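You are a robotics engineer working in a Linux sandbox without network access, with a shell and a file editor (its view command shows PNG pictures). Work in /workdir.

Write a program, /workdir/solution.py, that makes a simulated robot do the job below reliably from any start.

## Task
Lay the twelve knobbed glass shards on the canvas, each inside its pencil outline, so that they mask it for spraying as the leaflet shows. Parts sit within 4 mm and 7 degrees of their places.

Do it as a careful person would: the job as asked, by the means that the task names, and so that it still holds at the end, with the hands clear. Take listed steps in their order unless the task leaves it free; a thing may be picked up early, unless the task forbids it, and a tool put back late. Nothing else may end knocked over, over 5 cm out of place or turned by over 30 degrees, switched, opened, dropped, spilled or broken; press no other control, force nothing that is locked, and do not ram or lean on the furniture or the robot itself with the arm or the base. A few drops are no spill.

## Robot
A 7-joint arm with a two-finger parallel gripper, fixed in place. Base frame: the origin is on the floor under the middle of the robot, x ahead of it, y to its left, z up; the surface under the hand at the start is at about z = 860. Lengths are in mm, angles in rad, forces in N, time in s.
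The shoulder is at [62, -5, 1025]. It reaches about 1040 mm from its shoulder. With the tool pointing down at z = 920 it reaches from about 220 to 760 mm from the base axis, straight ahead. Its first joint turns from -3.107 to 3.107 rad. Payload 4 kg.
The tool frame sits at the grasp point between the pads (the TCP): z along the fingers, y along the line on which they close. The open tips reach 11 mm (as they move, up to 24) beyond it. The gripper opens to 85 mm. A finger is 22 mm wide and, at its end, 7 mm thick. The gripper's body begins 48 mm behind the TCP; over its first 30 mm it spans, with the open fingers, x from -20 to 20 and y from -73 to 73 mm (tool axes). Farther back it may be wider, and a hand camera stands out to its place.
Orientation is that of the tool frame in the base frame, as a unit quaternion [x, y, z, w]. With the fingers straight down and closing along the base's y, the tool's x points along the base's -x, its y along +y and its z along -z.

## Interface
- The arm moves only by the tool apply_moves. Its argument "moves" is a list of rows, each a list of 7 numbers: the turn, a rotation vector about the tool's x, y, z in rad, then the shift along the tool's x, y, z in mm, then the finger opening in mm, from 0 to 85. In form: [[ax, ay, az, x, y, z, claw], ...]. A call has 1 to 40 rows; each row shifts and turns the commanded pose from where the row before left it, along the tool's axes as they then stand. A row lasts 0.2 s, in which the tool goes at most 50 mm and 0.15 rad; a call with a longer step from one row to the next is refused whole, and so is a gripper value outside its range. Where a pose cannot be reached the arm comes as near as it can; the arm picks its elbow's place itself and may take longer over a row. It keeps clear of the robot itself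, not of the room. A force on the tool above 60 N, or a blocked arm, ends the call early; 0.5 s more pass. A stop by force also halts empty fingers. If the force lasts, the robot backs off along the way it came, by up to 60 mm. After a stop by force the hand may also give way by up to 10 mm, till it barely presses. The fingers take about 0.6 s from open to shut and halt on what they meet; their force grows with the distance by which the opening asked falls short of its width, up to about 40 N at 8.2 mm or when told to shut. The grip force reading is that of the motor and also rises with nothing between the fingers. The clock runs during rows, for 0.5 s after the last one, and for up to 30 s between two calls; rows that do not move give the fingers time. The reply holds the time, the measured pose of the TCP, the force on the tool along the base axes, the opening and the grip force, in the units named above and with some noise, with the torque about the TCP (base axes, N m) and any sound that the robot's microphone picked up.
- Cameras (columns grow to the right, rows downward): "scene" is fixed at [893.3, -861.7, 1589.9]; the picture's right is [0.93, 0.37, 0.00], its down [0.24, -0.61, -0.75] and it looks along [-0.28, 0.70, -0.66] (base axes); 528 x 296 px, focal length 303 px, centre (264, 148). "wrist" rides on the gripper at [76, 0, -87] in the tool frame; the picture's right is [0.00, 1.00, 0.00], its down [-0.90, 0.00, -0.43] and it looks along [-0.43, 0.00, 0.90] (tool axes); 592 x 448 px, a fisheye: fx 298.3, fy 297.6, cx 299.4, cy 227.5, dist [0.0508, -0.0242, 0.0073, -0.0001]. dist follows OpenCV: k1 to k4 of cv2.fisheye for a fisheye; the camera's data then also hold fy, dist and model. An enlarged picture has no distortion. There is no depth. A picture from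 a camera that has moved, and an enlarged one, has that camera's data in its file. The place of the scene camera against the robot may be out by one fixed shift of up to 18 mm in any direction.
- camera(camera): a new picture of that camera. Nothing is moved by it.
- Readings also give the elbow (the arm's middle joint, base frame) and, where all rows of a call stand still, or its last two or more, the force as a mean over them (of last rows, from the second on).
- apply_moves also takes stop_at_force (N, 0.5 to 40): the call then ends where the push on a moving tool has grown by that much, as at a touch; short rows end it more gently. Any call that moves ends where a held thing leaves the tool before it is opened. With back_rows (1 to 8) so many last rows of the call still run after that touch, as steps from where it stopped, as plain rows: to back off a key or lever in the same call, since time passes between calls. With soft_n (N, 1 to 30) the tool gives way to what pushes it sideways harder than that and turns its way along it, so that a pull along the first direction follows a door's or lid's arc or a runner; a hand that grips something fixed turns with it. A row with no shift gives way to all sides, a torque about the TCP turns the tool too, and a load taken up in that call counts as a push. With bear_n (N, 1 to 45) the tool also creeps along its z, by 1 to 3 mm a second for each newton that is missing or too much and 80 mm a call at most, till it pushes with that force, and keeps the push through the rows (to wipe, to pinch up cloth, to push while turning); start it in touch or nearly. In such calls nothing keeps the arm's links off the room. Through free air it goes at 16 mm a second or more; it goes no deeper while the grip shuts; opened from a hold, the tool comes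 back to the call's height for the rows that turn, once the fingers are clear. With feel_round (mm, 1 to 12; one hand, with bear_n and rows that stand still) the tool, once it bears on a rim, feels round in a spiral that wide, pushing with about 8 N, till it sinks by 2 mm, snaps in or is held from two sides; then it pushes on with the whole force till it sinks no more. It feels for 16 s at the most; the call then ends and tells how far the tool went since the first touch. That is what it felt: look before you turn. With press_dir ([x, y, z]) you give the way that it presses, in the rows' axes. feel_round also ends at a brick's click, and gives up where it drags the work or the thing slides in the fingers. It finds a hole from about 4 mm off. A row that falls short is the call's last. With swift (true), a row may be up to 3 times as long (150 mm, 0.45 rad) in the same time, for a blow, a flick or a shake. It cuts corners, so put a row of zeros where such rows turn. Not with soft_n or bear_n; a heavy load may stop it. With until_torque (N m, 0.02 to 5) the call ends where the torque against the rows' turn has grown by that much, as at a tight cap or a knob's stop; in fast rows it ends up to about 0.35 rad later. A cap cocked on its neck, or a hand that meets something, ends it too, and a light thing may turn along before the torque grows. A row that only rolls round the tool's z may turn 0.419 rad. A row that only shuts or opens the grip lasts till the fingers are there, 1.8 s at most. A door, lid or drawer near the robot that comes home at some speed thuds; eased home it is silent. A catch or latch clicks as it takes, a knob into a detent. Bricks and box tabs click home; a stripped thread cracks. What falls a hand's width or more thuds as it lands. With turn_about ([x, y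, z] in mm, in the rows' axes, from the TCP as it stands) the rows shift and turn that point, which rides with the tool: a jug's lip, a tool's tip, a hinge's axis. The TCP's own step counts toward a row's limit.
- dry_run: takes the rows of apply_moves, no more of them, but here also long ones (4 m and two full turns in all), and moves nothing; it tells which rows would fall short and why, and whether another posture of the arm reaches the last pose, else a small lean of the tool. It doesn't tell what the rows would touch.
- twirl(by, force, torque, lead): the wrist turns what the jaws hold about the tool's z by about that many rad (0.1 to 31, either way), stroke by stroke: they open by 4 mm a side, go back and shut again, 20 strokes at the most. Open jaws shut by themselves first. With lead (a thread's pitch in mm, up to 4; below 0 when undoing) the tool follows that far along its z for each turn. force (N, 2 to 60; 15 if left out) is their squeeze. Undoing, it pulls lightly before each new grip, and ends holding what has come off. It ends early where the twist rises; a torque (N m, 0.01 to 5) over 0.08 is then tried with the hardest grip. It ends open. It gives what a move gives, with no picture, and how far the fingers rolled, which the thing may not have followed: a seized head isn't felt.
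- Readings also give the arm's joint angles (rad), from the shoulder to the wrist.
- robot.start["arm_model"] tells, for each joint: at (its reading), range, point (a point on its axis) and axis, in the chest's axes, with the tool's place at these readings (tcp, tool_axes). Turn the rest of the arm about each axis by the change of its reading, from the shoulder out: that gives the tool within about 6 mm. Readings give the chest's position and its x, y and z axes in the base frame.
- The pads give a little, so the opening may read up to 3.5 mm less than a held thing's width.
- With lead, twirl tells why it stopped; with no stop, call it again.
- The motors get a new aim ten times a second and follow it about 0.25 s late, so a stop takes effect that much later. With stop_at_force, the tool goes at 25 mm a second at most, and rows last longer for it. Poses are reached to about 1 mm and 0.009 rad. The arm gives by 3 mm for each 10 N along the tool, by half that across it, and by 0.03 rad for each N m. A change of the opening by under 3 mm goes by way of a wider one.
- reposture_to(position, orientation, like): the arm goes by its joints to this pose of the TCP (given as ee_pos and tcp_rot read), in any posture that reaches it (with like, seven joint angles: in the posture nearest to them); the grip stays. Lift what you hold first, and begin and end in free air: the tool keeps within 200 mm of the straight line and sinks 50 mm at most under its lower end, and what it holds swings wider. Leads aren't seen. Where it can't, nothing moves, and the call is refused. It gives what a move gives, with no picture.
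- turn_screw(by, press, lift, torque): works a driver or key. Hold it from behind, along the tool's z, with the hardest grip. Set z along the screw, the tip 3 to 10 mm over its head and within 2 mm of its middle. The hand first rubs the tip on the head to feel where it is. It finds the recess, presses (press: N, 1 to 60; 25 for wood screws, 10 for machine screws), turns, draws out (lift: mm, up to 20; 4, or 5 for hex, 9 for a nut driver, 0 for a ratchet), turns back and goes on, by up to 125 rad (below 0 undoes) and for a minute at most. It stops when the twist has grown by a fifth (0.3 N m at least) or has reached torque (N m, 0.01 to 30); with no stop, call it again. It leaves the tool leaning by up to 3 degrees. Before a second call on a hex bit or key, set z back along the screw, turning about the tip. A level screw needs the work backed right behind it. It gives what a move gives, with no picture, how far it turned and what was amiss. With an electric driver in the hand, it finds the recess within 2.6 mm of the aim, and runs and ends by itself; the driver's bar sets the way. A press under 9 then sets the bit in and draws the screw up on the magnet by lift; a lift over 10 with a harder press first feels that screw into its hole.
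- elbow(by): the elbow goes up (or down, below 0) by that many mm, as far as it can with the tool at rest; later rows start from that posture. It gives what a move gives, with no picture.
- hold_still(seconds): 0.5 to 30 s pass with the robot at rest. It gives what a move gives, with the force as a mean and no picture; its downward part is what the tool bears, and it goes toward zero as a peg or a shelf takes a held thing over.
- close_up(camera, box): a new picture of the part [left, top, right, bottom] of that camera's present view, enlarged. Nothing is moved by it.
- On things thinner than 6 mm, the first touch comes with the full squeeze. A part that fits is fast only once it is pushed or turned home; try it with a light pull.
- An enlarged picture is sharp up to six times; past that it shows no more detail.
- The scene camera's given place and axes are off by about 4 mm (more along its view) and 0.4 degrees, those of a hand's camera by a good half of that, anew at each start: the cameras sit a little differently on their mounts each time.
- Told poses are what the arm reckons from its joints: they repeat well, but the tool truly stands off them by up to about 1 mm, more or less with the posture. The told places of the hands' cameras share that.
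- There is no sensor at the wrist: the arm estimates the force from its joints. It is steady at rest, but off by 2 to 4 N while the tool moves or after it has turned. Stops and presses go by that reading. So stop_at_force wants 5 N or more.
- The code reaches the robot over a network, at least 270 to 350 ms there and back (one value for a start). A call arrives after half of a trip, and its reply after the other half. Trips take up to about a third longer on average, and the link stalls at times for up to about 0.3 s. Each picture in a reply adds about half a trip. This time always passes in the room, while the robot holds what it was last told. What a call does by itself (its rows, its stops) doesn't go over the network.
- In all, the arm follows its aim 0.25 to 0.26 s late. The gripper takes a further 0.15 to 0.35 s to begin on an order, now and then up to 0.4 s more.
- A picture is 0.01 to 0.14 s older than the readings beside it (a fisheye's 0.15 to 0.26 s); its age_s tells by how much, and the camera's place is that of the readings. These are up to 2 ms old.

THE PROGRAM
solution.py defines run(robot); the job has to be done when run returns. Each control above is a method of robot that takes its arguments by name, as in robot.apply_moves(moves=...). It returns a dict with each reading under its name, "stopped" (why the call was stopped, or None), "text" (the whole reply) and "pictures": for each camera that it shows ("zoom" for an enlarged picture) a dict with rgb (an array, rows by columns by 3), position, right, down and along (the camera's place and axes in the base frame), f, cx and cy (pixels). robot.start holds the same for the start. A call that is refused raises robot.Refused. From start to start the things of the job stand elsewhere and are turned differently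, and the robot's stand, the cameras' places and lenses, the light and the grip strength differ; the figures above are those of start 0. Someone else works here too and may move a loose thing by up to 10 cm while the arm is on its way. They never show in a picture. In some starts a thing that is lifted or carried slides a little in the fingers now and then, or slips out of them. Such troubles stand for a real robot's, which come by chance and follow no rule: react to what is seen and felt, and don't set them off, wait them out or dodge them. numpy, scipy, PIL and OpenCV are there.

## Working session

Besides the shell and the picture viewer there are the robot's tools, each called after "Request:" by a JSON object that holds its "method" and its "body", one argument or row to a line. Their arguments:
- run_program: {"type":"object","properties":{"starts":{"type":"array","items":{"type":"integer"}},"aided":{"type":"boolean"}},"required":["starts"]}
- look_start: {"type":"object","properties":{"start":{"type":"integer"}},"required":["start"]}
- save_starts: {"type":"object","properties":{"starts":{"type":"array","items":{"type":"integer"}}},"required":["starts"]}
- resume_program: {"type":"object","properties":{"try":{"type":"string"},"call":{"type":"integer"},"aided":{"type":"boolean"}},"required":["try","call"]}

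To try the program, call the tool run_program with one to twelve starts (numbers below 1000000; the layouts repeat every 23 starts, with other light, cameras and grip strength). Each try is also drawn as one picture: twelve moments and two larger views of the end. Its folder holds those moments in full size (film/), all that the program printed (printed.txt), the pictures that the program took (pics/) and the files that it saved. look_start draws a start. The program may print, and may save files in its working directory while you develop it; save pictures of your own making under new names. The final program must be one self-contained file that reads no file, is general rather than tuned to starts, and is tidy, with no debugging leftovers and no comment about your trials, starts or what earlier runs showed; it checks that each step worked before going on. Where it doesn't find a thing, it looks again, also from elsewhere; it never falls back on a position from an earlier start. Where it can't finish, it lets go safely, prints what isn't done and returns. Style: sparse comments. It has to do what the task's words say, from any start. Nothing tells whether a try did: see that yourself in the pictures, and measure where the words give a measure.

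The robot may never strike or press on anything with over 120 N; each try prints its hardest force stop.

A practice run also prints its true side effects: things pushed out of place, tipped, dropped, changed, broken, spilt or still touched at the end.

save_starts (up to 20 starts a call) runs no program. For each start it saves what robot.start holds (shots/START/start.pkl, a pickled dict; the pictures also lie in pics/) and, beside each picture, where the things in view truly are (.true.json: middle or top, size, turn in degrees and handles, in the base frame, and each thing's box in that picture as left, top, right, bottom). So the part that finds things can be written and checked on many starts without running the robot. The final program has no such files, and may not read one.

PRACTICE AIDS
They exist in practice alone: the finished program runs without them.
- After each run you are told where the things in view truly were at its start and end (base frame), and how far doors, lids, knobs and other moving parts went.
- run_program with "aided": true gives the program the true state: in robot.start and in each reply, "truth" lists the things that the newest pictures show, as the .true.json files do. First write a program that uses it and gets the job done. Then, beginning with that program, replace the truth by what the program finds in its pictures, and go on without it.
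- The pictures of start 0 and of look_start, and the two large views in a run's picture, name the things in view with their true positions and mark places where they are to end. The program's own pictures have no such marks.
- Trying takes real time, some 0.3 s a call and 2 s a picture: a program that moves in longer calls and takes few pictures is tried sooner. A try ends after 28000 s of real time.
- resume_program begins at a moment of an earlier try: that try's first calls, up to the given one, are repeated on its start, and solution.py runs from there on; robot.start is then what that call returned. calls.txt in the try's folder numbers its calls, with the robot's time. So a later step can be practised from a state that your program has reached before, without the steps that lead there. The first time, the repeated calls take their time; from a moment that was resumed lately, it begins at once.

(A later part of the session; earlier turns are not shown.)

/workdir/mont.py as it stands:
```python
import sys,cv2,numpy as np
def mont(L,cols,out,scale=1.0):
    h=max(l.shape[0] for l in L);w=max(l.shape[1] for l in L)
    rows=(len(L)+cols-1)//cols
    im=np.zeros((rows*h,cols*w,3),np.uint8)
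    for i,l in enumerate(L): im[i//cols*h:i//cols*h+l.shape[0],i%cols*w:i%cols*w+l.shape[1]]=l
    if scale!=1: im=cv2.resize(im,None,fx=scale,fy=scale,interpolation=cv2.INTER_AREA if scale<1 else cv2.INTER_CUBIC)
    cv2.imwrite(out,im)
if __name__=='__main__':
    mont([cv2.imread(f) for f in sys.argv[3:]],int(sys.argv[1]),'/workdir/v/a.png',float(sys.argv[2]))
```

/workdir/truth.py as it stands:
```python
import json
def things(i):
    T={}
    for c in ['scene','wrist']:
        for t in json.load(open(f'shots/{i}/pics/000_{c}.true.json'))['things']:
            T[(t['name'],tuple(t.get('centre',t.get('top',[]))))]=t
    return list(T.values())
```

View /workdir/v/a.png

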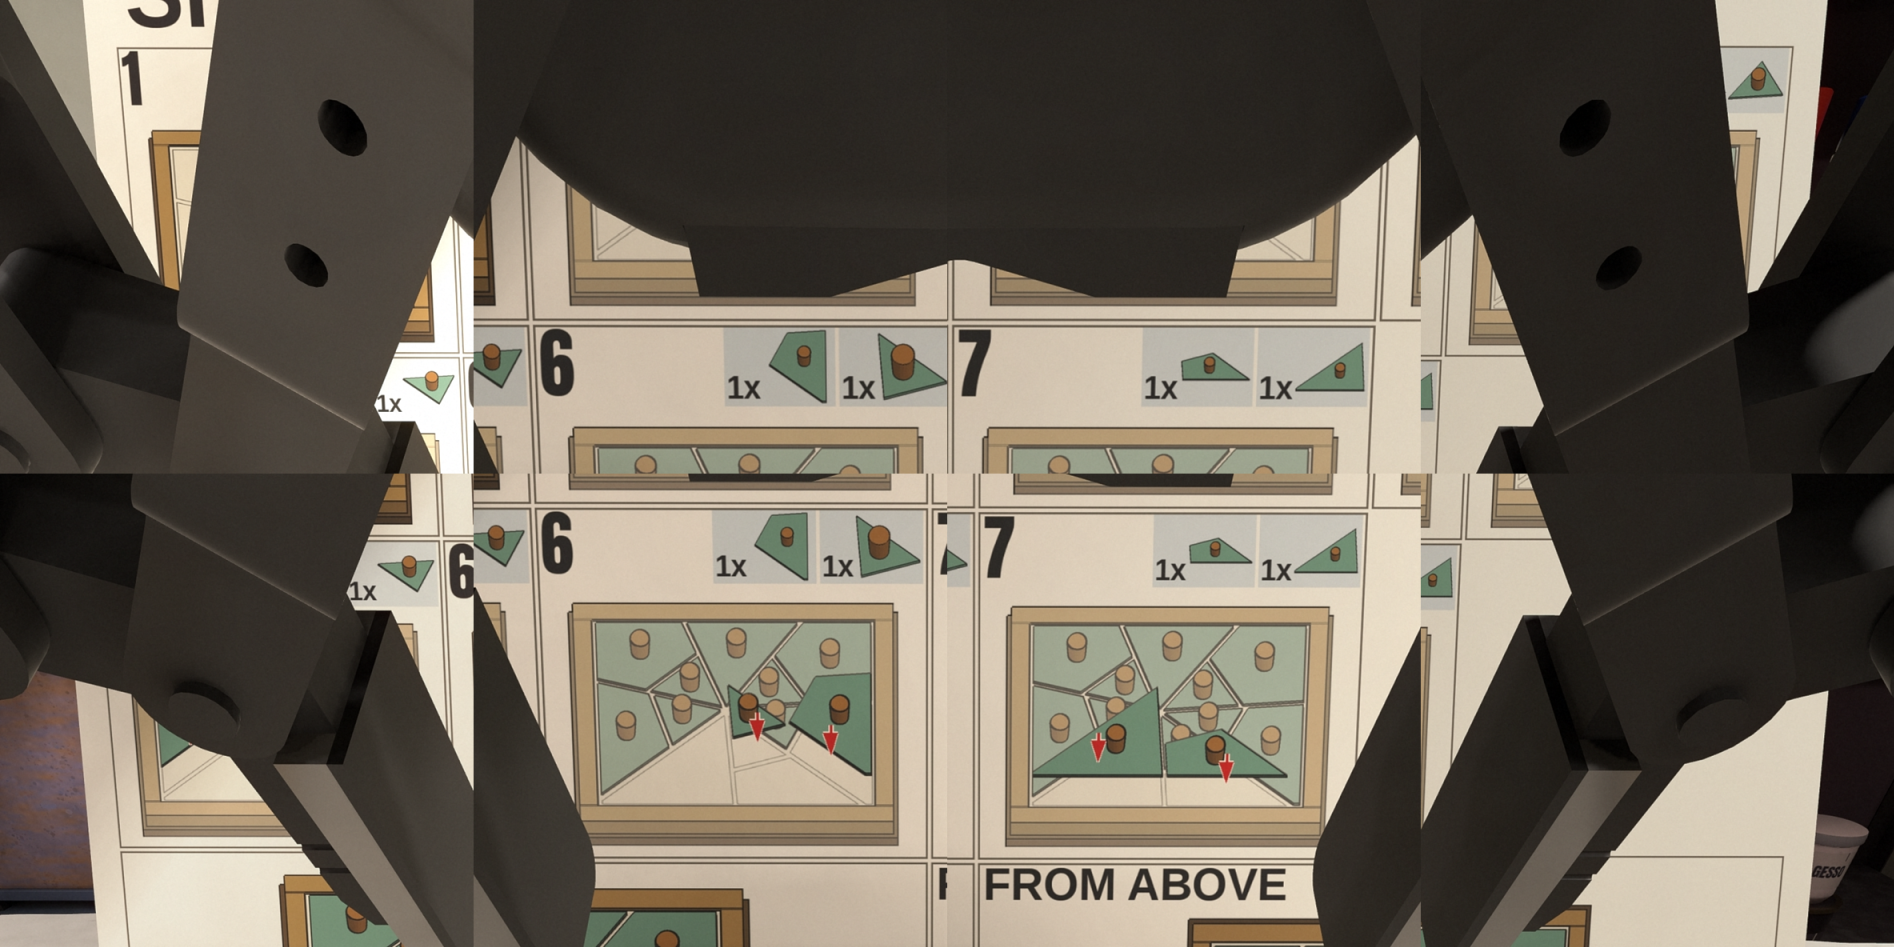

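```bash
cd /workdir; cat > vis0.py <<'E'
import pickle,numpy as np,cv2
def proj(c,P):
    v=(P-c['position'])@np.array([c['right'],c['down'],c['along']]).T
    return np.stack([c['f']*v[...,0]/v[...,2]+c['cx'],c['f']*v[...,1]/v[...,2]+c['cy']],-1)
def ortho(c,ctr,hx,hy,res):
    X,Y=np.meshgrid(np.arange(-hx,hx,res),np.arange(-hy,hy,res),indexing='ij')
    u=proj(c,np.stack([X+ctr[0],Y+ctr[1],X*0+ctr[2]],-1)).astype(np.float32)-.5
    return cv2.remap(c['rgb'],u[...,0],u[...,1],cv2.INTER_CUBIC)
E
python3 -c "
from vis0 import *
from mont import mont
L=pickle.load(open('runs/005_start9/log.pkl','rb'))
print([r['text'] for t,r in L if t=='elbow'])
C=[r['pictures']['zoom'] for t,r in L if t=='canvas']
o=ortho(C[0],[565,-130,894],120,150,.25)[...,::-1].copy()
a=cv2.resize(np.vstack([cv2.imread('runs/004_start3/pics/00%d_zoom.png'%i)[:,k:k+400] for i,k in ((2,60),(3,40))]),None,fx=1.62,fy=1.62,interpolation=cv2.INTER_CUBIC)
im=np.zeros((960,1200+a.shape[1],3),np.uint8);im[:,:1200]=o;im[:a.shape[0],1200:]=a
cv2.imwrite('v/a.png',im)
mont([c['rgb'][...,::-1] for c in C]+[r['pictures']['zoom']['rgb'][...,::-1] for t,r in L if t=='clawz'],4,'v/b.png',0.7)
"
```

```text
['time: 11.5\nee_pos: [560.3, -130.2, 1050.0]\ntcp_rot: [1.0, 0.001, -0.002, 0.001]\nforce: [-2.6, -0.1, -3.0]\nft_torque: [-0.29, -0.52, 0.31]\nfinger_gap: 85.0\ngrip_force: 0.0\njoint angles: [-0.407, 0.527, -0.274, 1.157, 0.14, 1.477, 0.155]\nelbow: [251.0, -88.2, 1388.9]\nout of reach, approached as far as the arm can: row 1\nchest position: [0.1, 0.0, 1024.8]\nchest axes: [[1.0, 0.0, 0.0], [0.0, 1.0, 0.0], [0.0, 0.0, 1.0]]']
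```

View /workdir/v/a.png

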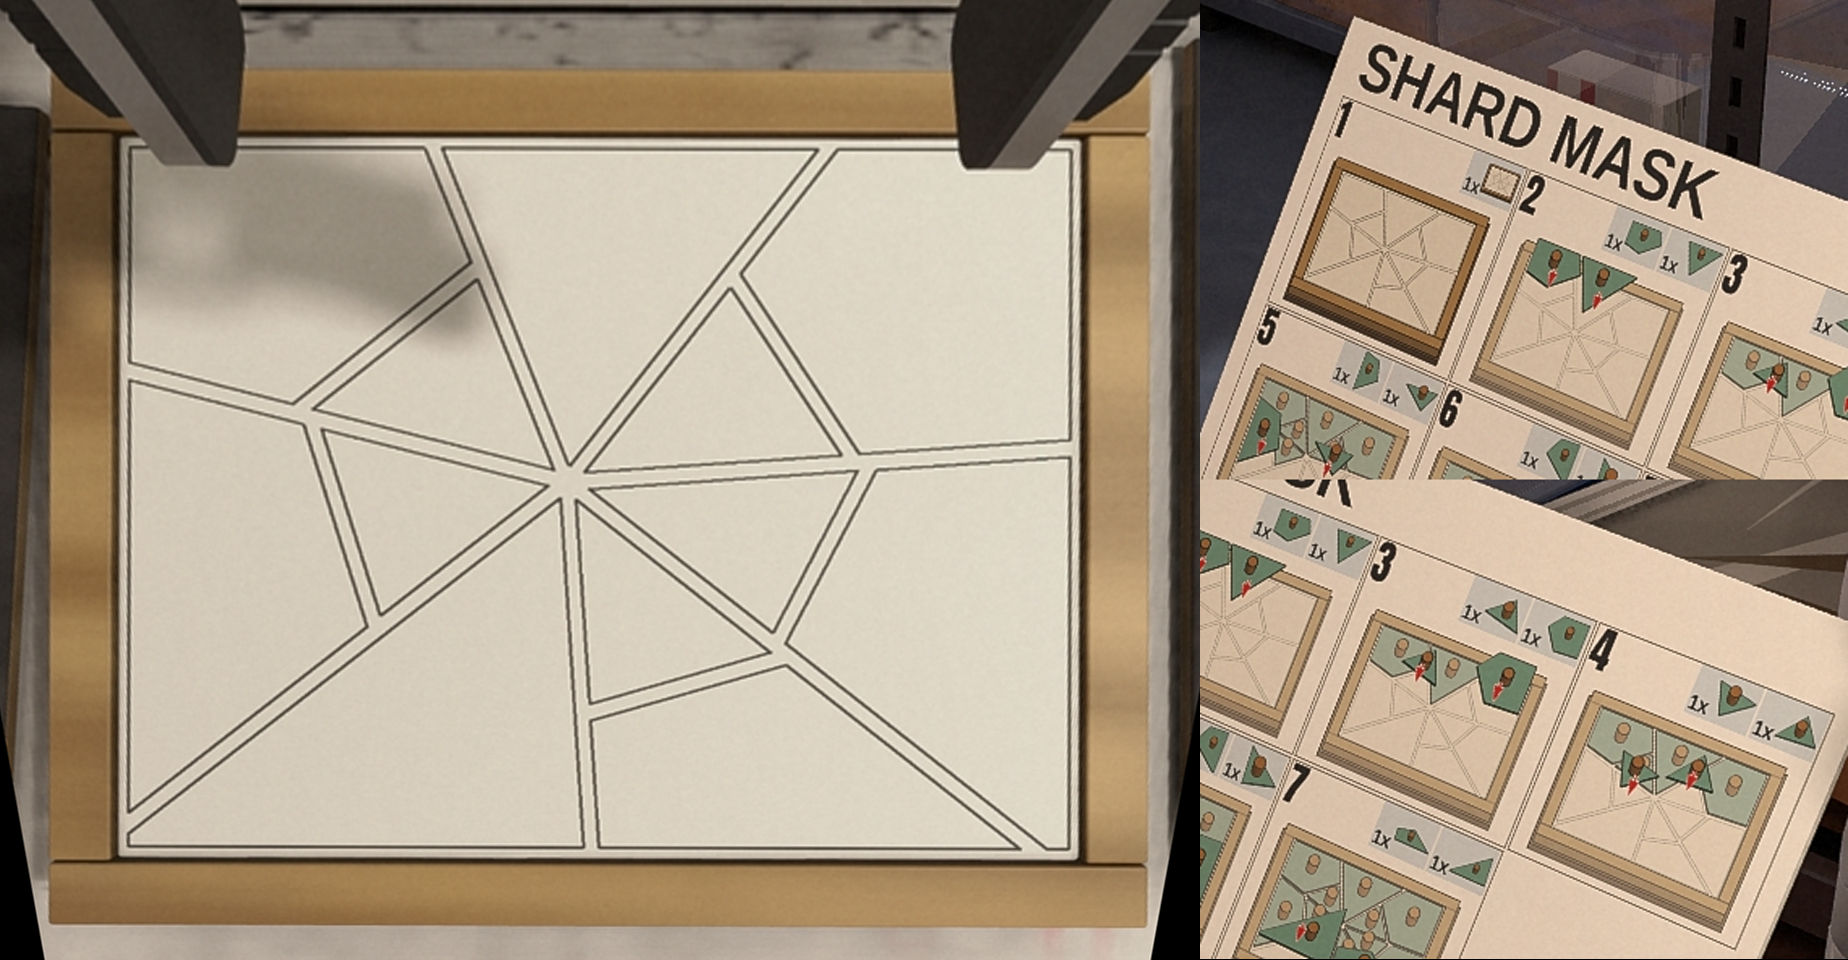

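View /workdir/v/b.png

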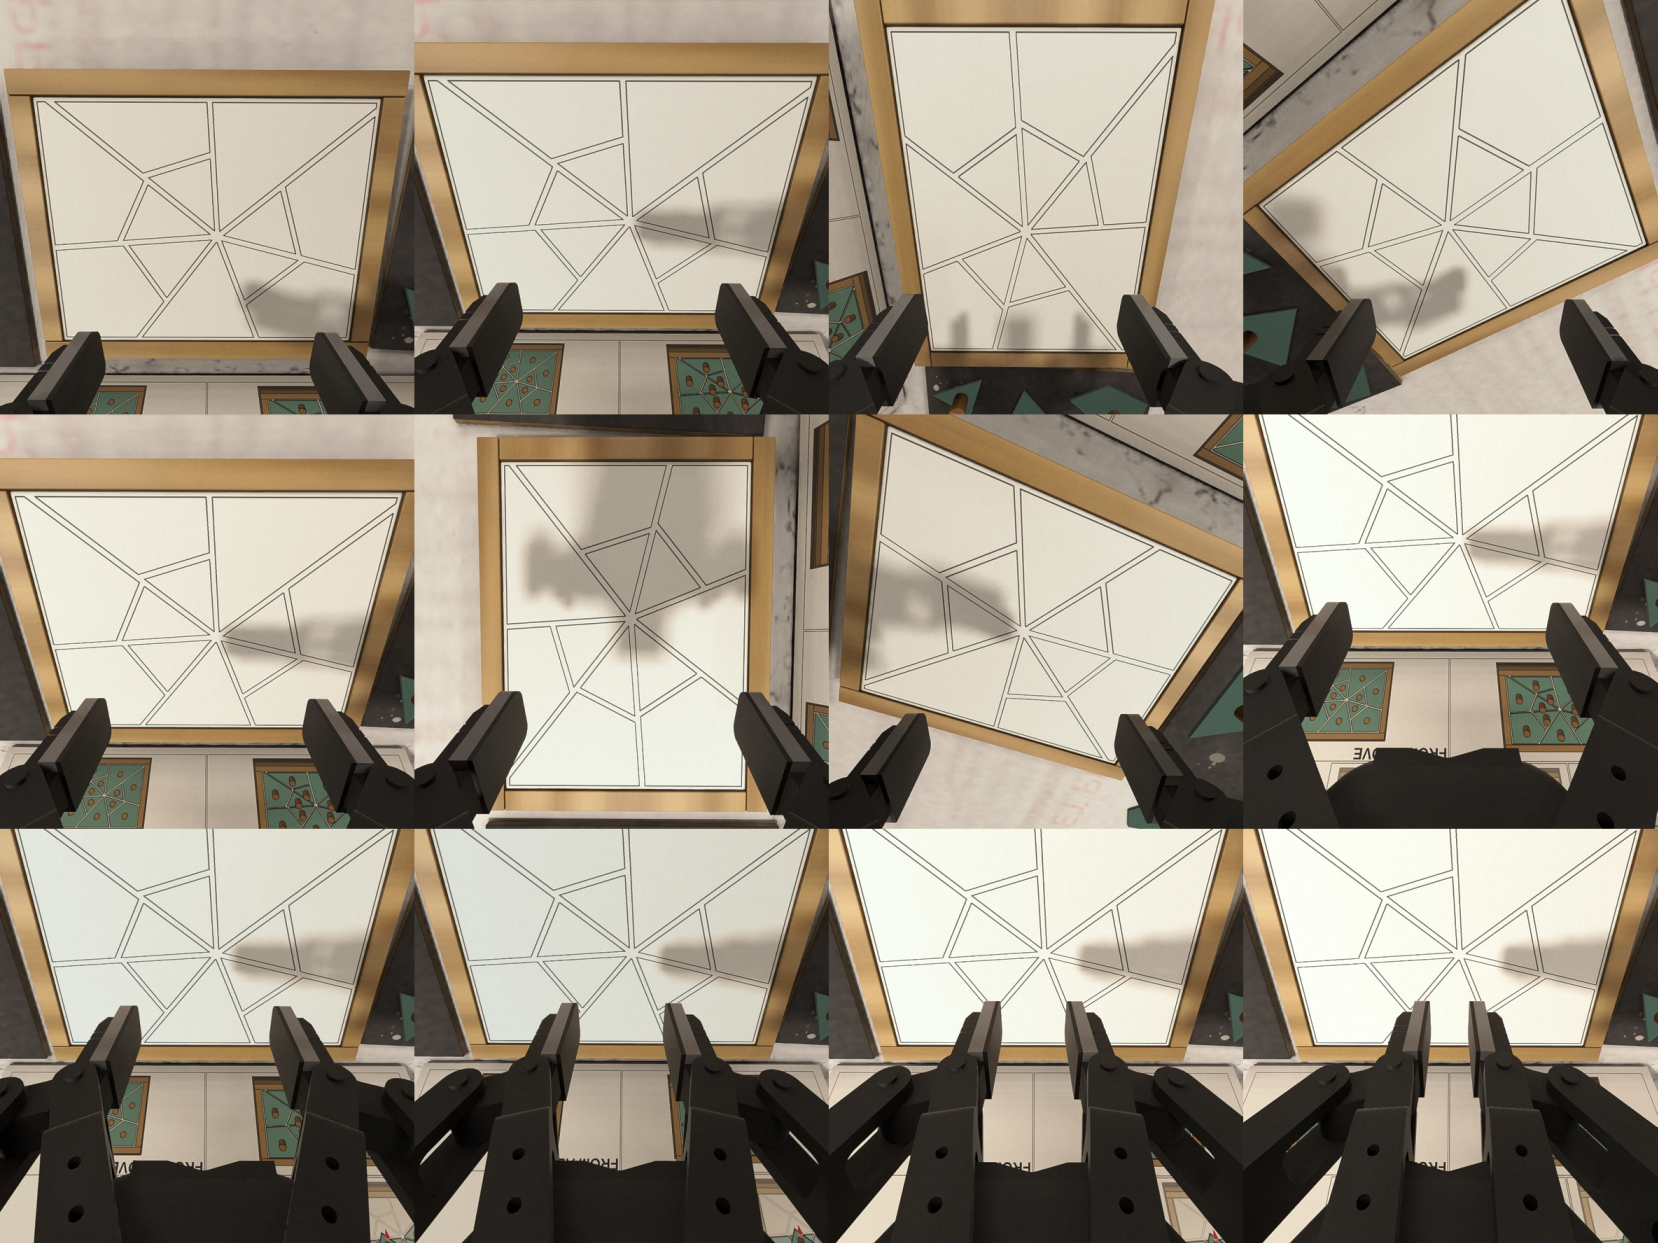

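```bash
cd /workdir; python3 -c "
from vis0 import *
from mont import mont
L=pickle.load(open('runs/005_start9/log.pkl','rb'))
mont([r['pictures']['zoom']['rgb'][...,::-1] for t,r in L if t.startswith('shard')][::2],4,'v/b.png',0.7)
"
```

```text
(no output)
```

View /workdir/v/b.png

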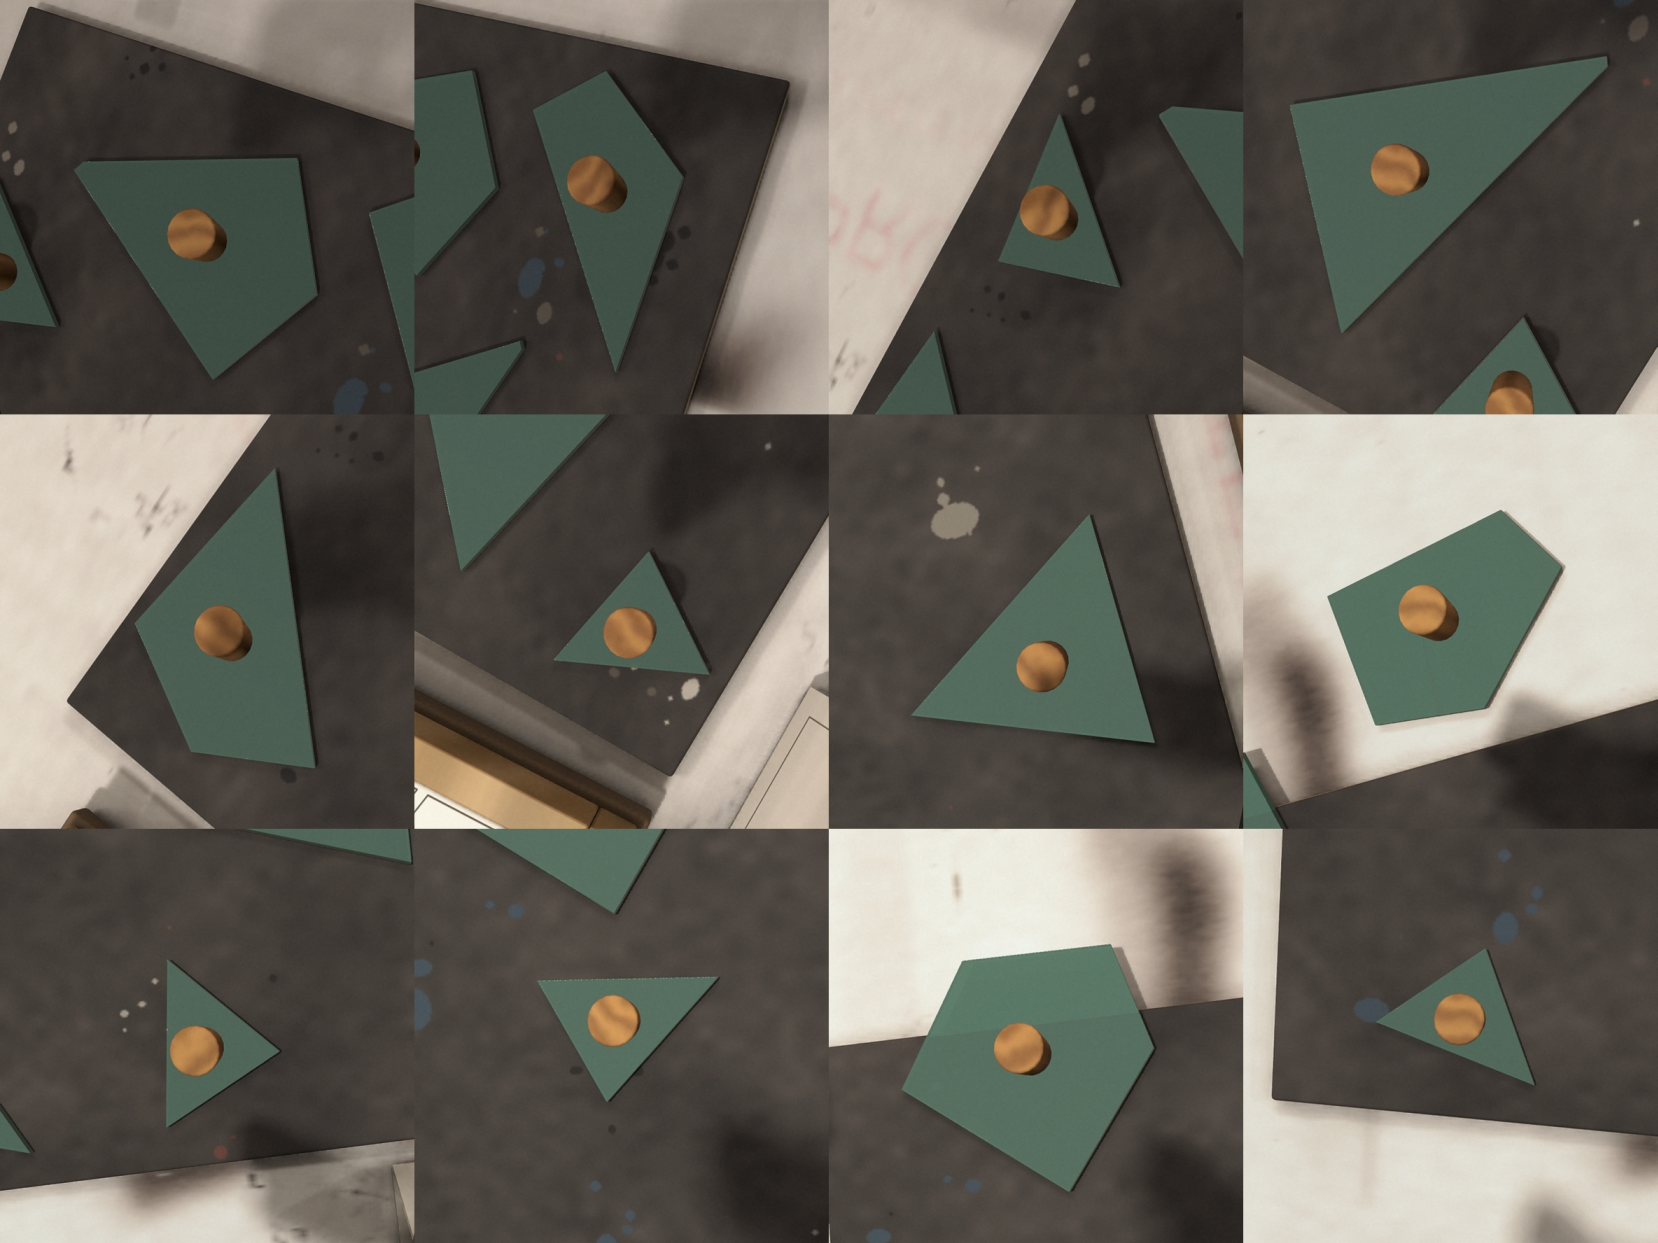

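```bash
cd /workdir; cat > bundle.py <<'E'
from vis0 import *
from scipy.optimize import least_squares
from scipy.spatial.transform import Rotation as Rot
from scipy.ndimage import map_coordinates
np.set_printoptions(precision=2,suppress=True,linewidth=150)
rv=lambda v:Rot.from_rotvec(v).as_matrix()
PX=[[(130,148),(426,148),(471,262),(294,403),(130,363)],[(443,148),(817,149),(568,467)],[(477,280),(552,469),(313,408)],[(838,150),(1071,150),(1071,439),(860,454),(741,274)],[(323,429),(549,486),(381,615)],[(730,289),(841,455),(587,471)],[(130,380),(305,424),(367,626),(129,811)],[(590,489),(858,470),(774,631)],[(877,470),(1070,457),(1070,849),(1046,849),(786,642)],[(577,500),(771,652),(591,703)],[(592,719),(786,665),(1020,848),(599,848)],[(560,499),(583,847),(129,846),(129,832)]]
V=np.array([(r*.25-124.6,c*.25-150) for p in PX for c,r in p[::-1]])
off=np.cumsum([0]+[len(p) for p in PX])
A=[];B=[];T=[]
for k in range(12):
    n=len(PX[k])
    for i in range(n):
        a,b=off[k]+i,off[k]+(i+1)%n; l=np.linalg.norm(V[a]-V[b]); m=min(3,l*.35)/l
        for t in np.linspace(m,1-m,max(3,int(l/2.5))): A.append(a);B.append(b);T.append(t)
A,B,T=map(np.array,(A,B,T))
L=pickle.load(open('runs/005_start9/log.pkl','rb'))
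C=[r['pictures']['zoom'] for t,r in L if t in('canvas','quad')]
nv=len(C)
def unpack(x): return x[:6],x[6],x[7:9],x[9],x[10:10+6*nv].reshape(nv,6),V+x[10+6*nv:].reshape(-1,2)
def pr(x,i,dt=0):
    m,fs,pp,z,e,W=unpack(x);c=C[i]
    P=W[A]*(1-T-dt)[:,None]+W[B]*(T+dt)[:,None]; P=np.c_[P+[565,-130],np.full(len(P),894+z)]
    R0=np.array([c['right'],c['down'],c['along']]).T
    R=R0@rv((m[3:]+e[i,3:])/1000);p=c['position']+R0@m[:3]+e[i,:3]
    v=(P-p)@R
    return c['f']*(1+fs/1000)*v[:,:2]/v[:,2:]+[c['cx'],c['cy']]+pp-.5
x=np.zeros(10+6*nv+V.size)
G=[cv2.GaussianBlur(c['rgb'].astype(np.float32).mean(2),(0,0),.7) for c in C]
# coarse per view
from scipy.optimize import minimize
D=[np.clip(1-g/cv2.morphologyEx(g,cv2.MORPH_CLOSE,np.ones((9,9))),0,.3)*(cv2.morphologyEx(g,cv2.MORPH_CLOSE,np.ones((9,9)))>110) for g in G]
for s in (5,3,1.5,.7):
    Db=[cv2.GaussianBlur(d,(0,0),s*c['f']/220) for d,c in zip(D,C)]
    def f(y):
        x[:6]=y[:6];x[9]=y[6]
        return -sum(map_coordinates(Db[i],pr(x,i).T[::-1],order=1).sum() for i in range(nv))
    r=minimize(f,np.r_[x[:6],x[9]],method='Powell');f(r.x);print(r.x,r.fun)
for it in range(4):
    obs=[]
    for i in range(nv):
        u=pr(x,i);t=pr(x,i,.01)-u;n=np.c_[-t[:,1],t[:,0]];n/=np.linalg.norm(n,axis=1)[:,None]
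        s=np.linspace(-1,1,41)*1.7*C[i]['f']/220
        q=u[:,None]+s[None,:,None]*n[:,None]
        g=map_coordinates(G[i],[q[...,1],q[...,0]],order=3)
        k=g.argmin(1);ok=(k>3)&(k<37)&(np.minimum(g[:,:10].max(1),g[:,-10:].max(1))>1.2*g.min(1))&(g.max(1)>110)
        obs.append((ok,(u+s[k][:,None]*n),n))
    def res(x):
        m,fs,pp,z,e,W=unpack(x)
        return np.concatenate([((pr(x,i)-o[1])*o[2]).sum(1)[o[0]]/.3 for i,o in enumerate(obs)]+[(e/[.3,.3,.3,.7,.7,.7]).ravel(),m/[3,3,3,5,5,5],[fs/10],pp/.05,(W-V).ravel()/20])
    x=least_squares(res,x,loss='soft_l1').x
    m,fs,pp,z,e,W=unpack(x);print(m,fs,pp,z,np.median(abs(res(x)))*.3)
print(e)
print(W.min(0),W.max(0))
for k in range(12): print(W[off[k]:off[k+1]].round(2).tolist())
pickle.dump((x[:10],[W[off[k]:off[k+1]] for k in range(12)]),open('pattern.pkl','wb'))
E
time python3 bundle.py
```

```text
[ 0.43  5.04  4.28  3.63 -0.79 -0.01  0.87] -568.36694
[ 0.44  4.98  4.54  3.7  -0.79 -0.15  0.85] -721.66016
[ 0.49  4.67  2.79  2.9  -0.61 -0.73  0.29] -931.7262
[ 0.75  4.84  1.06  1.23 -2.11 -1.43  0.5 ] -1413.6451
[ 0.43  3.89  3.78  0.2   0.53 -1.99] -0.6389096426379827 [0.02 0.01] -1.2014818202237678 0.04752527259690777
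[ 0.41  3.89  3.79  0.2   0.66 -2.32] -0.9033769349390603 [0.02 0.01] -1.2786677021768396 0.005292491617387403
[ 0.41  3.9   3.73  0.17  0.71 -2.41] -0.9097703496811281 [0.01 0.01] -1.2822294881304734 0.00260379639058301
[ 0.4   3.9   3.72  0.15  0.73 -2.47] -0.9050928484904421 [0.01 0.  ] -1.2666934723815155 0.0019300734075586967
[[-0.04 -0.02  0.01  0.08  0.16  0.17]
 [ 0.04 -0.    0.12 -0.09 -0.02  0.09]
 [ 0.01 -0.01 -0.07  0.02  0.15  0.08]
 [ 0.01  0.01  0.04 -0.01  0.03  0.04]
 [ 0.    0.02 -0.04  0.01 -0.   -0.08]
 [-0.05 -0.14 -0.29  0.   -0.28 -0.53]
 [-0.23  0.14  0.07  0.3   0.49 -0.41]
 [ 0.11 -0.1  -0.05 -0.   -0.03 -0.47]
 [ 0.07 -0.02 -0.08  0.51 -0.02  0.42]
 [-0.02  0.05  0.16 -0.45 -0.24  0.2 ]
 [ 0.07  0.08  0.06 -0.37 -0.17  0.29]]
[ -87.17 -117.82] [ 86.87 116.36]
[[-33.66, -117.78], [-23.37, -77.12], [-58.73, -32.87], [-87.14, -44.36], [-87.17, -117.77]]
[[-7.9, -8.32], [-87.04, 53.51], [-87.14, -40.1]]
[[-22.12, -72.1], [-7.15, -12.1], [-54.59, -31.2]]
[[-55.98, 34.2], [-11.27, 63.87], [-14.87, 116.29], [-87.01, 116.36], [-87.05, 58.3]]
[[29.25, -55.18], [-3.2, -13.53], [-17.19, -69.93]]
[[-6.52, -4.55], [-10.91, 59.45], [-52.73, 31.7]]
[[78.41, -117.8], [31.97, -58.47], [-18.37, -74.39], [-29.23, -117.78]]
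[[33.31, 42.48], [-7.11, 63.43], [-2.34, -3.29]]
[[35.84, 45.61], [86.87, 110.74], [86.8, 116.21], [-10.69, 116.29], [-7.26, 68.12]]
[[51.08, -3.07], [38.12, 41.84], [0.18, -6.61]]
[[86.78, -0.68], [86.84, 104.07], [41.23, 45.79], [55.19, -2.83]]
[[83.59, -117.78], [86.71, -117.82], [86.78, -4.48], [-0.25, -10.41]]
real	0m25.330s
user	0m29.470s
sys	0m0.797s
```

```bash
cd /workdir; mkdir -p src; python3 -c "
import pickle,numpy as np
x,W=pickle.load(open('pattern.pkl','rb'))
P=np.vstack(W);A=[];b=[]
for p in P:
    if abs(p[0])>86: A.append([1,0,-p[1],p[0]]);b.append(np.sign(p[0])*87-p[0])
    if abs(p[1])>115.5: A.append([0,1,p[0],p[1]]);b.append(np.sign(p[1])*117-p[1])
s=np.linalg.lstsq(np.array(A),np.array(b),rcond=None)[0];print(s,np.abs(np.array(A)@s-b).max())
for w in W:
    q=w*(1+s[3])+s[:2]+s[2]*np.c_[-w[:,1],w[:,0]]
    print('    ['+', '.join('(%.1f, %.1f)'%tuple(v) for v in q)+'],')
"
cat > leaf.py <<'E'
import pickle,numpy as np,cv2
from mont import mont
def proj(c,P):
    v=(P-c['position'])@np.array([c['right'],c['down'],c['along']]).T
    if 'dist' in c:
        r=np.hypot(v[...,0],v[...,1]);t=np.arctan2(r,v[...,2]);d=c['dist'];s=t*(1+d[0]*t**2+d[1]*t**4+d[2]*t**6+d[3]*t**8)/r
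    else: s=1/v[...,2]
    return np.stack([c['f']*v[...,0]*s+c['cx'],c.get('fy',c['f'])*v[...,1]*s+c['cy']],-1)
L=pickle.load(open('runs/004_start3/log.pkl','rb'))
C=[L[0][1]['pictures']['zoom']]+[pickle.load(open(f'shots/{i}/start.pkl','rb'))['pictures']['wrist'] for i in (0,4)]
o=[]
for c in C:
    im=c['rgb'][...,::-1].copy()
    for y in (-340,80):
        q=np.array([(426,y,860),(300,y,1125),(234,y,860),(426,y,860)])
        for a,b in zip(q,q[1:]): cv2.polylines(im,[proj(c,np.linspace(a,b,20)).round().astype(np.int32)],False,(0,0,255))
    o.append(im)
s,y=np.meshgrid(np.arange(310,-20,-1.),np.arange(-230,230.),indexing='ij')
u=proj(C[0],np.stack([426-s*.429,y-130,860+s*.903],-1)).astype(np.float32)-.5
o.append(cv2.remap(C[0]['rgb'],u[...,0],u[...,1],cv2.INTER_CUBIC)[...,::-1])
mont(o,2,'v/a.png',1.2)
E
python3 leaf.py
```

```text
[1.57778542e-01 7.56703411e-01 5.17818384e-04 1.24673025e-04] 0.08723584464128897
    [(-33.4, -117.1), (-23.2, -76.4), (-58.6, -32.2), (-87.0, -43.7), (-87.0, -117.1)],
    [(-7.7, -7.6), (-86.9, 54.2), (-87.0, -39.4)],
    [(-21.9, -71.4), (-7.0, -11.3), (-54.4, -30.5)],
    [(-55.9, 34.9), (-11.1, 64.6), (-14.8, 117.1), (-86.9, 117.1), (-86.9, 59.0)],
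    [(29.4, -54.4), (-3.0, -12.8), (-17.0, -69.2)],
    [(-6.4, -3.8), (-10.8, 60.2), (-52.6, 32.4)],
    [(78.6, -117.0), (32.2, -57.7), (-18.2, -73.6), (-29.0, -117.1)],
    [(33.5, 43.3), (-7.0, 64.2), (-2.2, -2.5)],
    [(36.0, 46.4), (87.0, 111.6), (86.9, 117.0), (-10.6, 117.1), (-7.1, 68.9)],
    [(51.2, -2.3), (38.3, 42.6), (0.3, -5.9)],
    [(87.0, 0.1), (87.0, 104.9), (41.4, 46.6), (55.4, -2.0)],
    [(83.8, -117.0), (86.9, -117.0), (87.0, -3.7), (-0.1, -9.7)],
```

View /workdir/v/a.png

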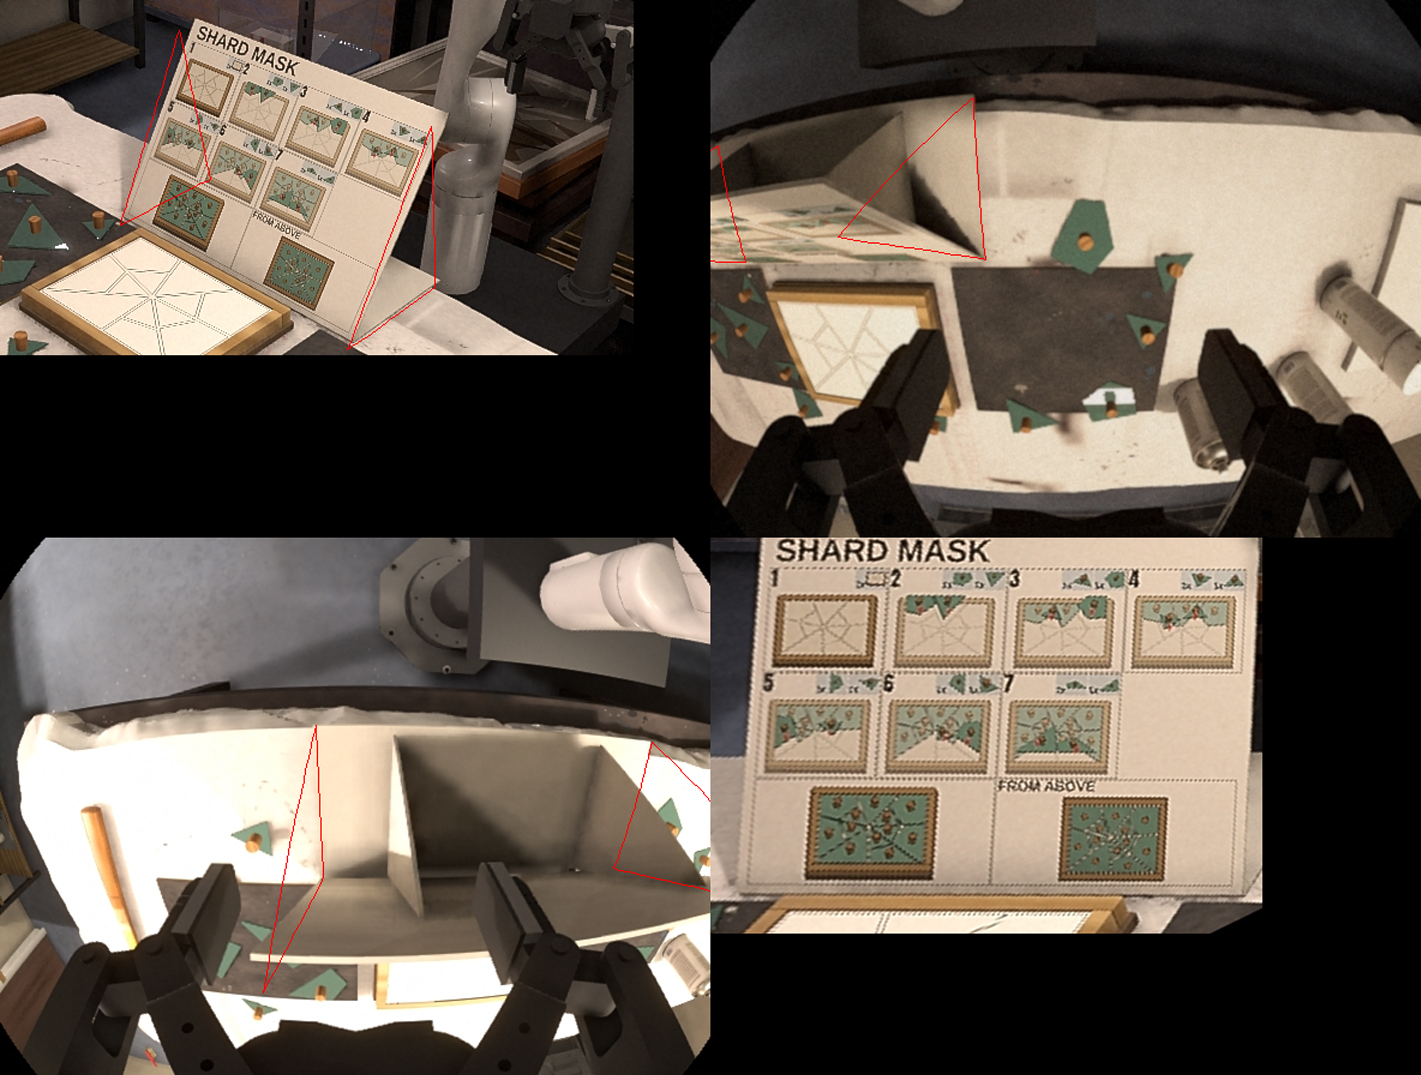

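```bash
cd /workdir; cat > col.py <<'E'
import pickle,numpy as np,cv2
from truth import things
exec(open('leaf.py').read().split('L=pickle')[0])
np.set_printoptions(precision=2,suppress=True,linewidth=170)
def ft(c):
    c=np.array(c,float);m=c.mean(-1)+3
    return np.array([np.median((c[:,1]-.65*c[:,0]-.35*c[:,2])/m),np.median((c[:,0]-c[:,2])/m),np.median(m)/100])
for i in range(23):
    d=pickle.load(open(f'shots/{i}/start.pkl','rb'));c=d['pictures']['wrist'];im=c['rgb']
    T=things(i);ly=[t for t in T if 'leaflet' in t['name']][0]['centre'][1]
    f=cv2.GaussianBlur(im.astype(np.float32),(0,0),1);m=f.mean(2)+3
    g=(f[...,1]-.65*f[...,0]-.35*f[...,2])/m;w=(f[...,0]-f[...,2])/m
    M=np.zeros(m.shape,np.uint8)
    for t in T:
        if t['name']=='knobbed shard': cv2.circle(M,tuple(proj(c,np.array(t['centre'])).astype(int).tolist()),14,1,-1)
    M=(M>0)&(m>35)
    hp=im.astype(float)-cv2.medianBlur(im,5)
    print(i,'glass',ft(f[M&(g>.1)]),'knob',ft(f[M&(w>.6)]),'bright',ft(f[(m>170)]),'dark',ft(f[M&(m<90)&(g<.05)&(w<.4)]),'noise %.1f %.1f'%(np.abs(hp[M][:,1]).clip(0,6).mean(),np.abs(hp[M][:,1]-hp[M][:,0]).clip(0,6).mean()))
E
python3 col.py
```

```text
0 glass [0.16 0.09 0.91] knob [-0.13  0.78  0.94] bright [-0.02  0.2   2.07] dark [-0.05  0.32  0.56] noise 2.6 2.2
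1 glass [0.17 0.01 0.88] knob [-0.14  0.83  0.83] bright [-0.03  0.23  1.97] dark [-0.03  0.25  0.6 ] noise 2.0 1.6
2 glass [ 0.17 -0.07  0.87] knob [-0.14  0.77  0.86] bright [-0.02  0.14  2.1 ] dark [-0.04  0.18  0.6 ] noise 1.8 1.6
3 glass [0.17 0.   0.82] knob [-0.13  0.77  0.77] bright [-0.01  0.16  1.95] dark [-0.05  0.25  0.53] noise 2.3 1.8
4 glass [0.15 0.06 1.43] knob [-0.11  0.74  1.3 ] bright [-0.    0.05  2.5 ] dark [-0.04  0.3   0.65] noise 1.4 1.2
5 glass [ 0.2  -0.08  0.91] knob [-0.08  0.72  1.01] bright [0.02 0.08 2.27] dark [0.   0.14 0.66] noise 2.3 2.0
6 glass [0.16 0.01 1.03] knob [-0.13  0.78  1.11] bright [0.   0.15 2.4 ] dark [-0.05  0.29  0.61] noise 1.8 1.6
7 glass [ 0.19 -0.09  0.85] knob [-0.1   0.73  0.88] bright [0.01 0.09 2.14] dark [-0.01  0.18  0.56] noise 1.8 1.6
8 glass [ 0.17 -0.1   1.01] knob [-0.14  0.72  1.09] bright [-0.02  0.07  2.32] dark [-0.02  0.12  0.74] noise 2.1 1.9
9 glass [ 0.17 -0.05  0.72] knob [-0.13  0.76  0.91] bright [-0.01  0.13  1.89] dark [-0.03  0.18  0.51] noise 2.2 1.8
10 glass [ 0.19 -0.05  1.  ] knob [-0.11  0.75  1.05] bright [-0.    0.13  2.15] dark [-0.02  0.18  0.78] noise 1.8 1.6
11 glass [ 0.15 -0.04  1.01] knob [-0.15  0.78  0.99] bright [-0.03  0.13  2.23] dark [-0.05  0.24  0.64] noise 2.0 1.7
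12 glass [0.19 0.   0.94] knob [-0.13  0.8   1.19] bright [-0.02  0.2   2.2 ] dark [-0.04  0.25  0.63] noise 2.6 2.2
13 glass [ 0.18 -0.06  0.79] knob [-0.13  0.78  0.91] bright [-0.01  0.14  1.9 ] dark [-0.02  0.21  0.49] noise 1.8 1.4
14 glass [ 0.18 -0.09  1.04] knob [-0.12  0.72  0.92] bright [-0.01  0.09  2.31] dark [-0.02  0.14  0.58] noise 2.2 2.0
15 glass [0.16 0.04 1.28] knob [-0.11  0.76  0.98] bright [-0.01  0.06  2.4 ] dark [-0.04  0.31  0.73] noise 1.6 1.3
16 glass [ 0.17 -0.04  0.96] knob [-0.12  0.76  1.  ] bright [-0.01  0.15  2.25] dark [-0.03  0.19  0.67] noise 2.2 1.9
17 glass [ 0.15 -0.05  0.87] knob [-0.17  0.8   0.81] bright [-0.04  0.16  2.02] dark [-0.05  0.22  0.61] noise 1.7 1.6
18 glass [ 0.19 -0.13  0.87] knob [-0.11  0.71  0.82] bright [-0.    0.07  2.13] dark [-0.01  0.13  0.57] noise 2.4 1.8
19 glass [0.14 0.06 1.37] knob [-0.14  0.77  1.11] bright [-0.01  0.04  2.4 ] dark [-0.07  0.37  0.7 ] noise 1.5 1.2
20 glass [ 0.15 -0.02  1.55] knob [-0.11  0.7   1.09] bright [-0.    0.07  2.46] dark [-0.02  0.26  0.67] noise 2.1 1.6
21 glass [ 0.17 -0.03  0.8 ] knob [-0.15  0.79  0.82] bright [-0.03  0.18  2.05] dark [-0.04  0.25  0.56] noise 2.0 1.7
22 glass [ 0.18 -0.03  0.79] knob [-0.12  0.77  0.83] bright [0.   0.1  2.11] dark [-0.03  0.21  0.55] noise 2.3 1.9
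```

```bash
cd /workdir; cat > leaf2.py <<'E'
exec(open('leaf.py').read().split('L=pickle')[0])
L=pickle.load(open('runs/005_start9/log.pkl','rb'))
C=[r['pictures']['wrist'] for t,r in L if t in('leaf','claw') and 'wrist' in r['pictures']][:2]
for c in C: c['position']=c['position']+np.array([c['right'],c['down'],c['along']]).T@[.4,3.9,3.7]
C+=[pickle.load(open(f'shots/{i}/start.pkl','rb'))['pictures']['wrist'] for i in (2,21)]
o=[]
for c in C:
    s,y=np.meshgrid(np.arange(320,-20,-1.),np.arange(-230,230.),indexing='ij')
    u=proj(c,np.stack([426-s*.5,y-130,863+s*.866],-1)).astype(np.float32)-.5
    im=cv2.remap(c['rgb'],u[...,0],u[...,1],cv2.INTER_CUBIC);o.append(im[...,::-1])
    f=cv2.GaussianBlur(im.astype(np.float32),(0,0),1);g=(f[...,1]-.65*f[...,0]-.35*f[...,2])/(f.mean(2)+5)
    n,l,st,_=cv2.connectedComponentsWithStats(cv2.morphologyEx((g>.04).astype(np.uint8),cv2.MORPH_CLOSE,np.ones((7,7))))
    print([(int(a-230),int(a+w-230),int(320-b-h),int(320-b)) for a,b,w,h,A in st[1:] if A>900])
mont(o,4,'v/a.png',.9)
E
python3 leaf2.py
```

```text
[(-86, -14, 116, 156), (16, 87, 113, 156), (-147, -56, 26, 84), (64, 139, 18, 75)]
[(-135, -56, 26, 85), (65, 138, 18, 74)]
[(123, 196, 219, 243), (18, 91, 107, 149), (-86, -13, 107, 148), (-193, -119, 112, 146), (-149, -55, 12, 73), (69, 145, 9, 67)]
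[(-192, -122, 123, 156), (-89, -19, 118, 156), (12, 81, 115, 156), (-150, -60, 27, 84), (60, 134, 20, 76)]
```

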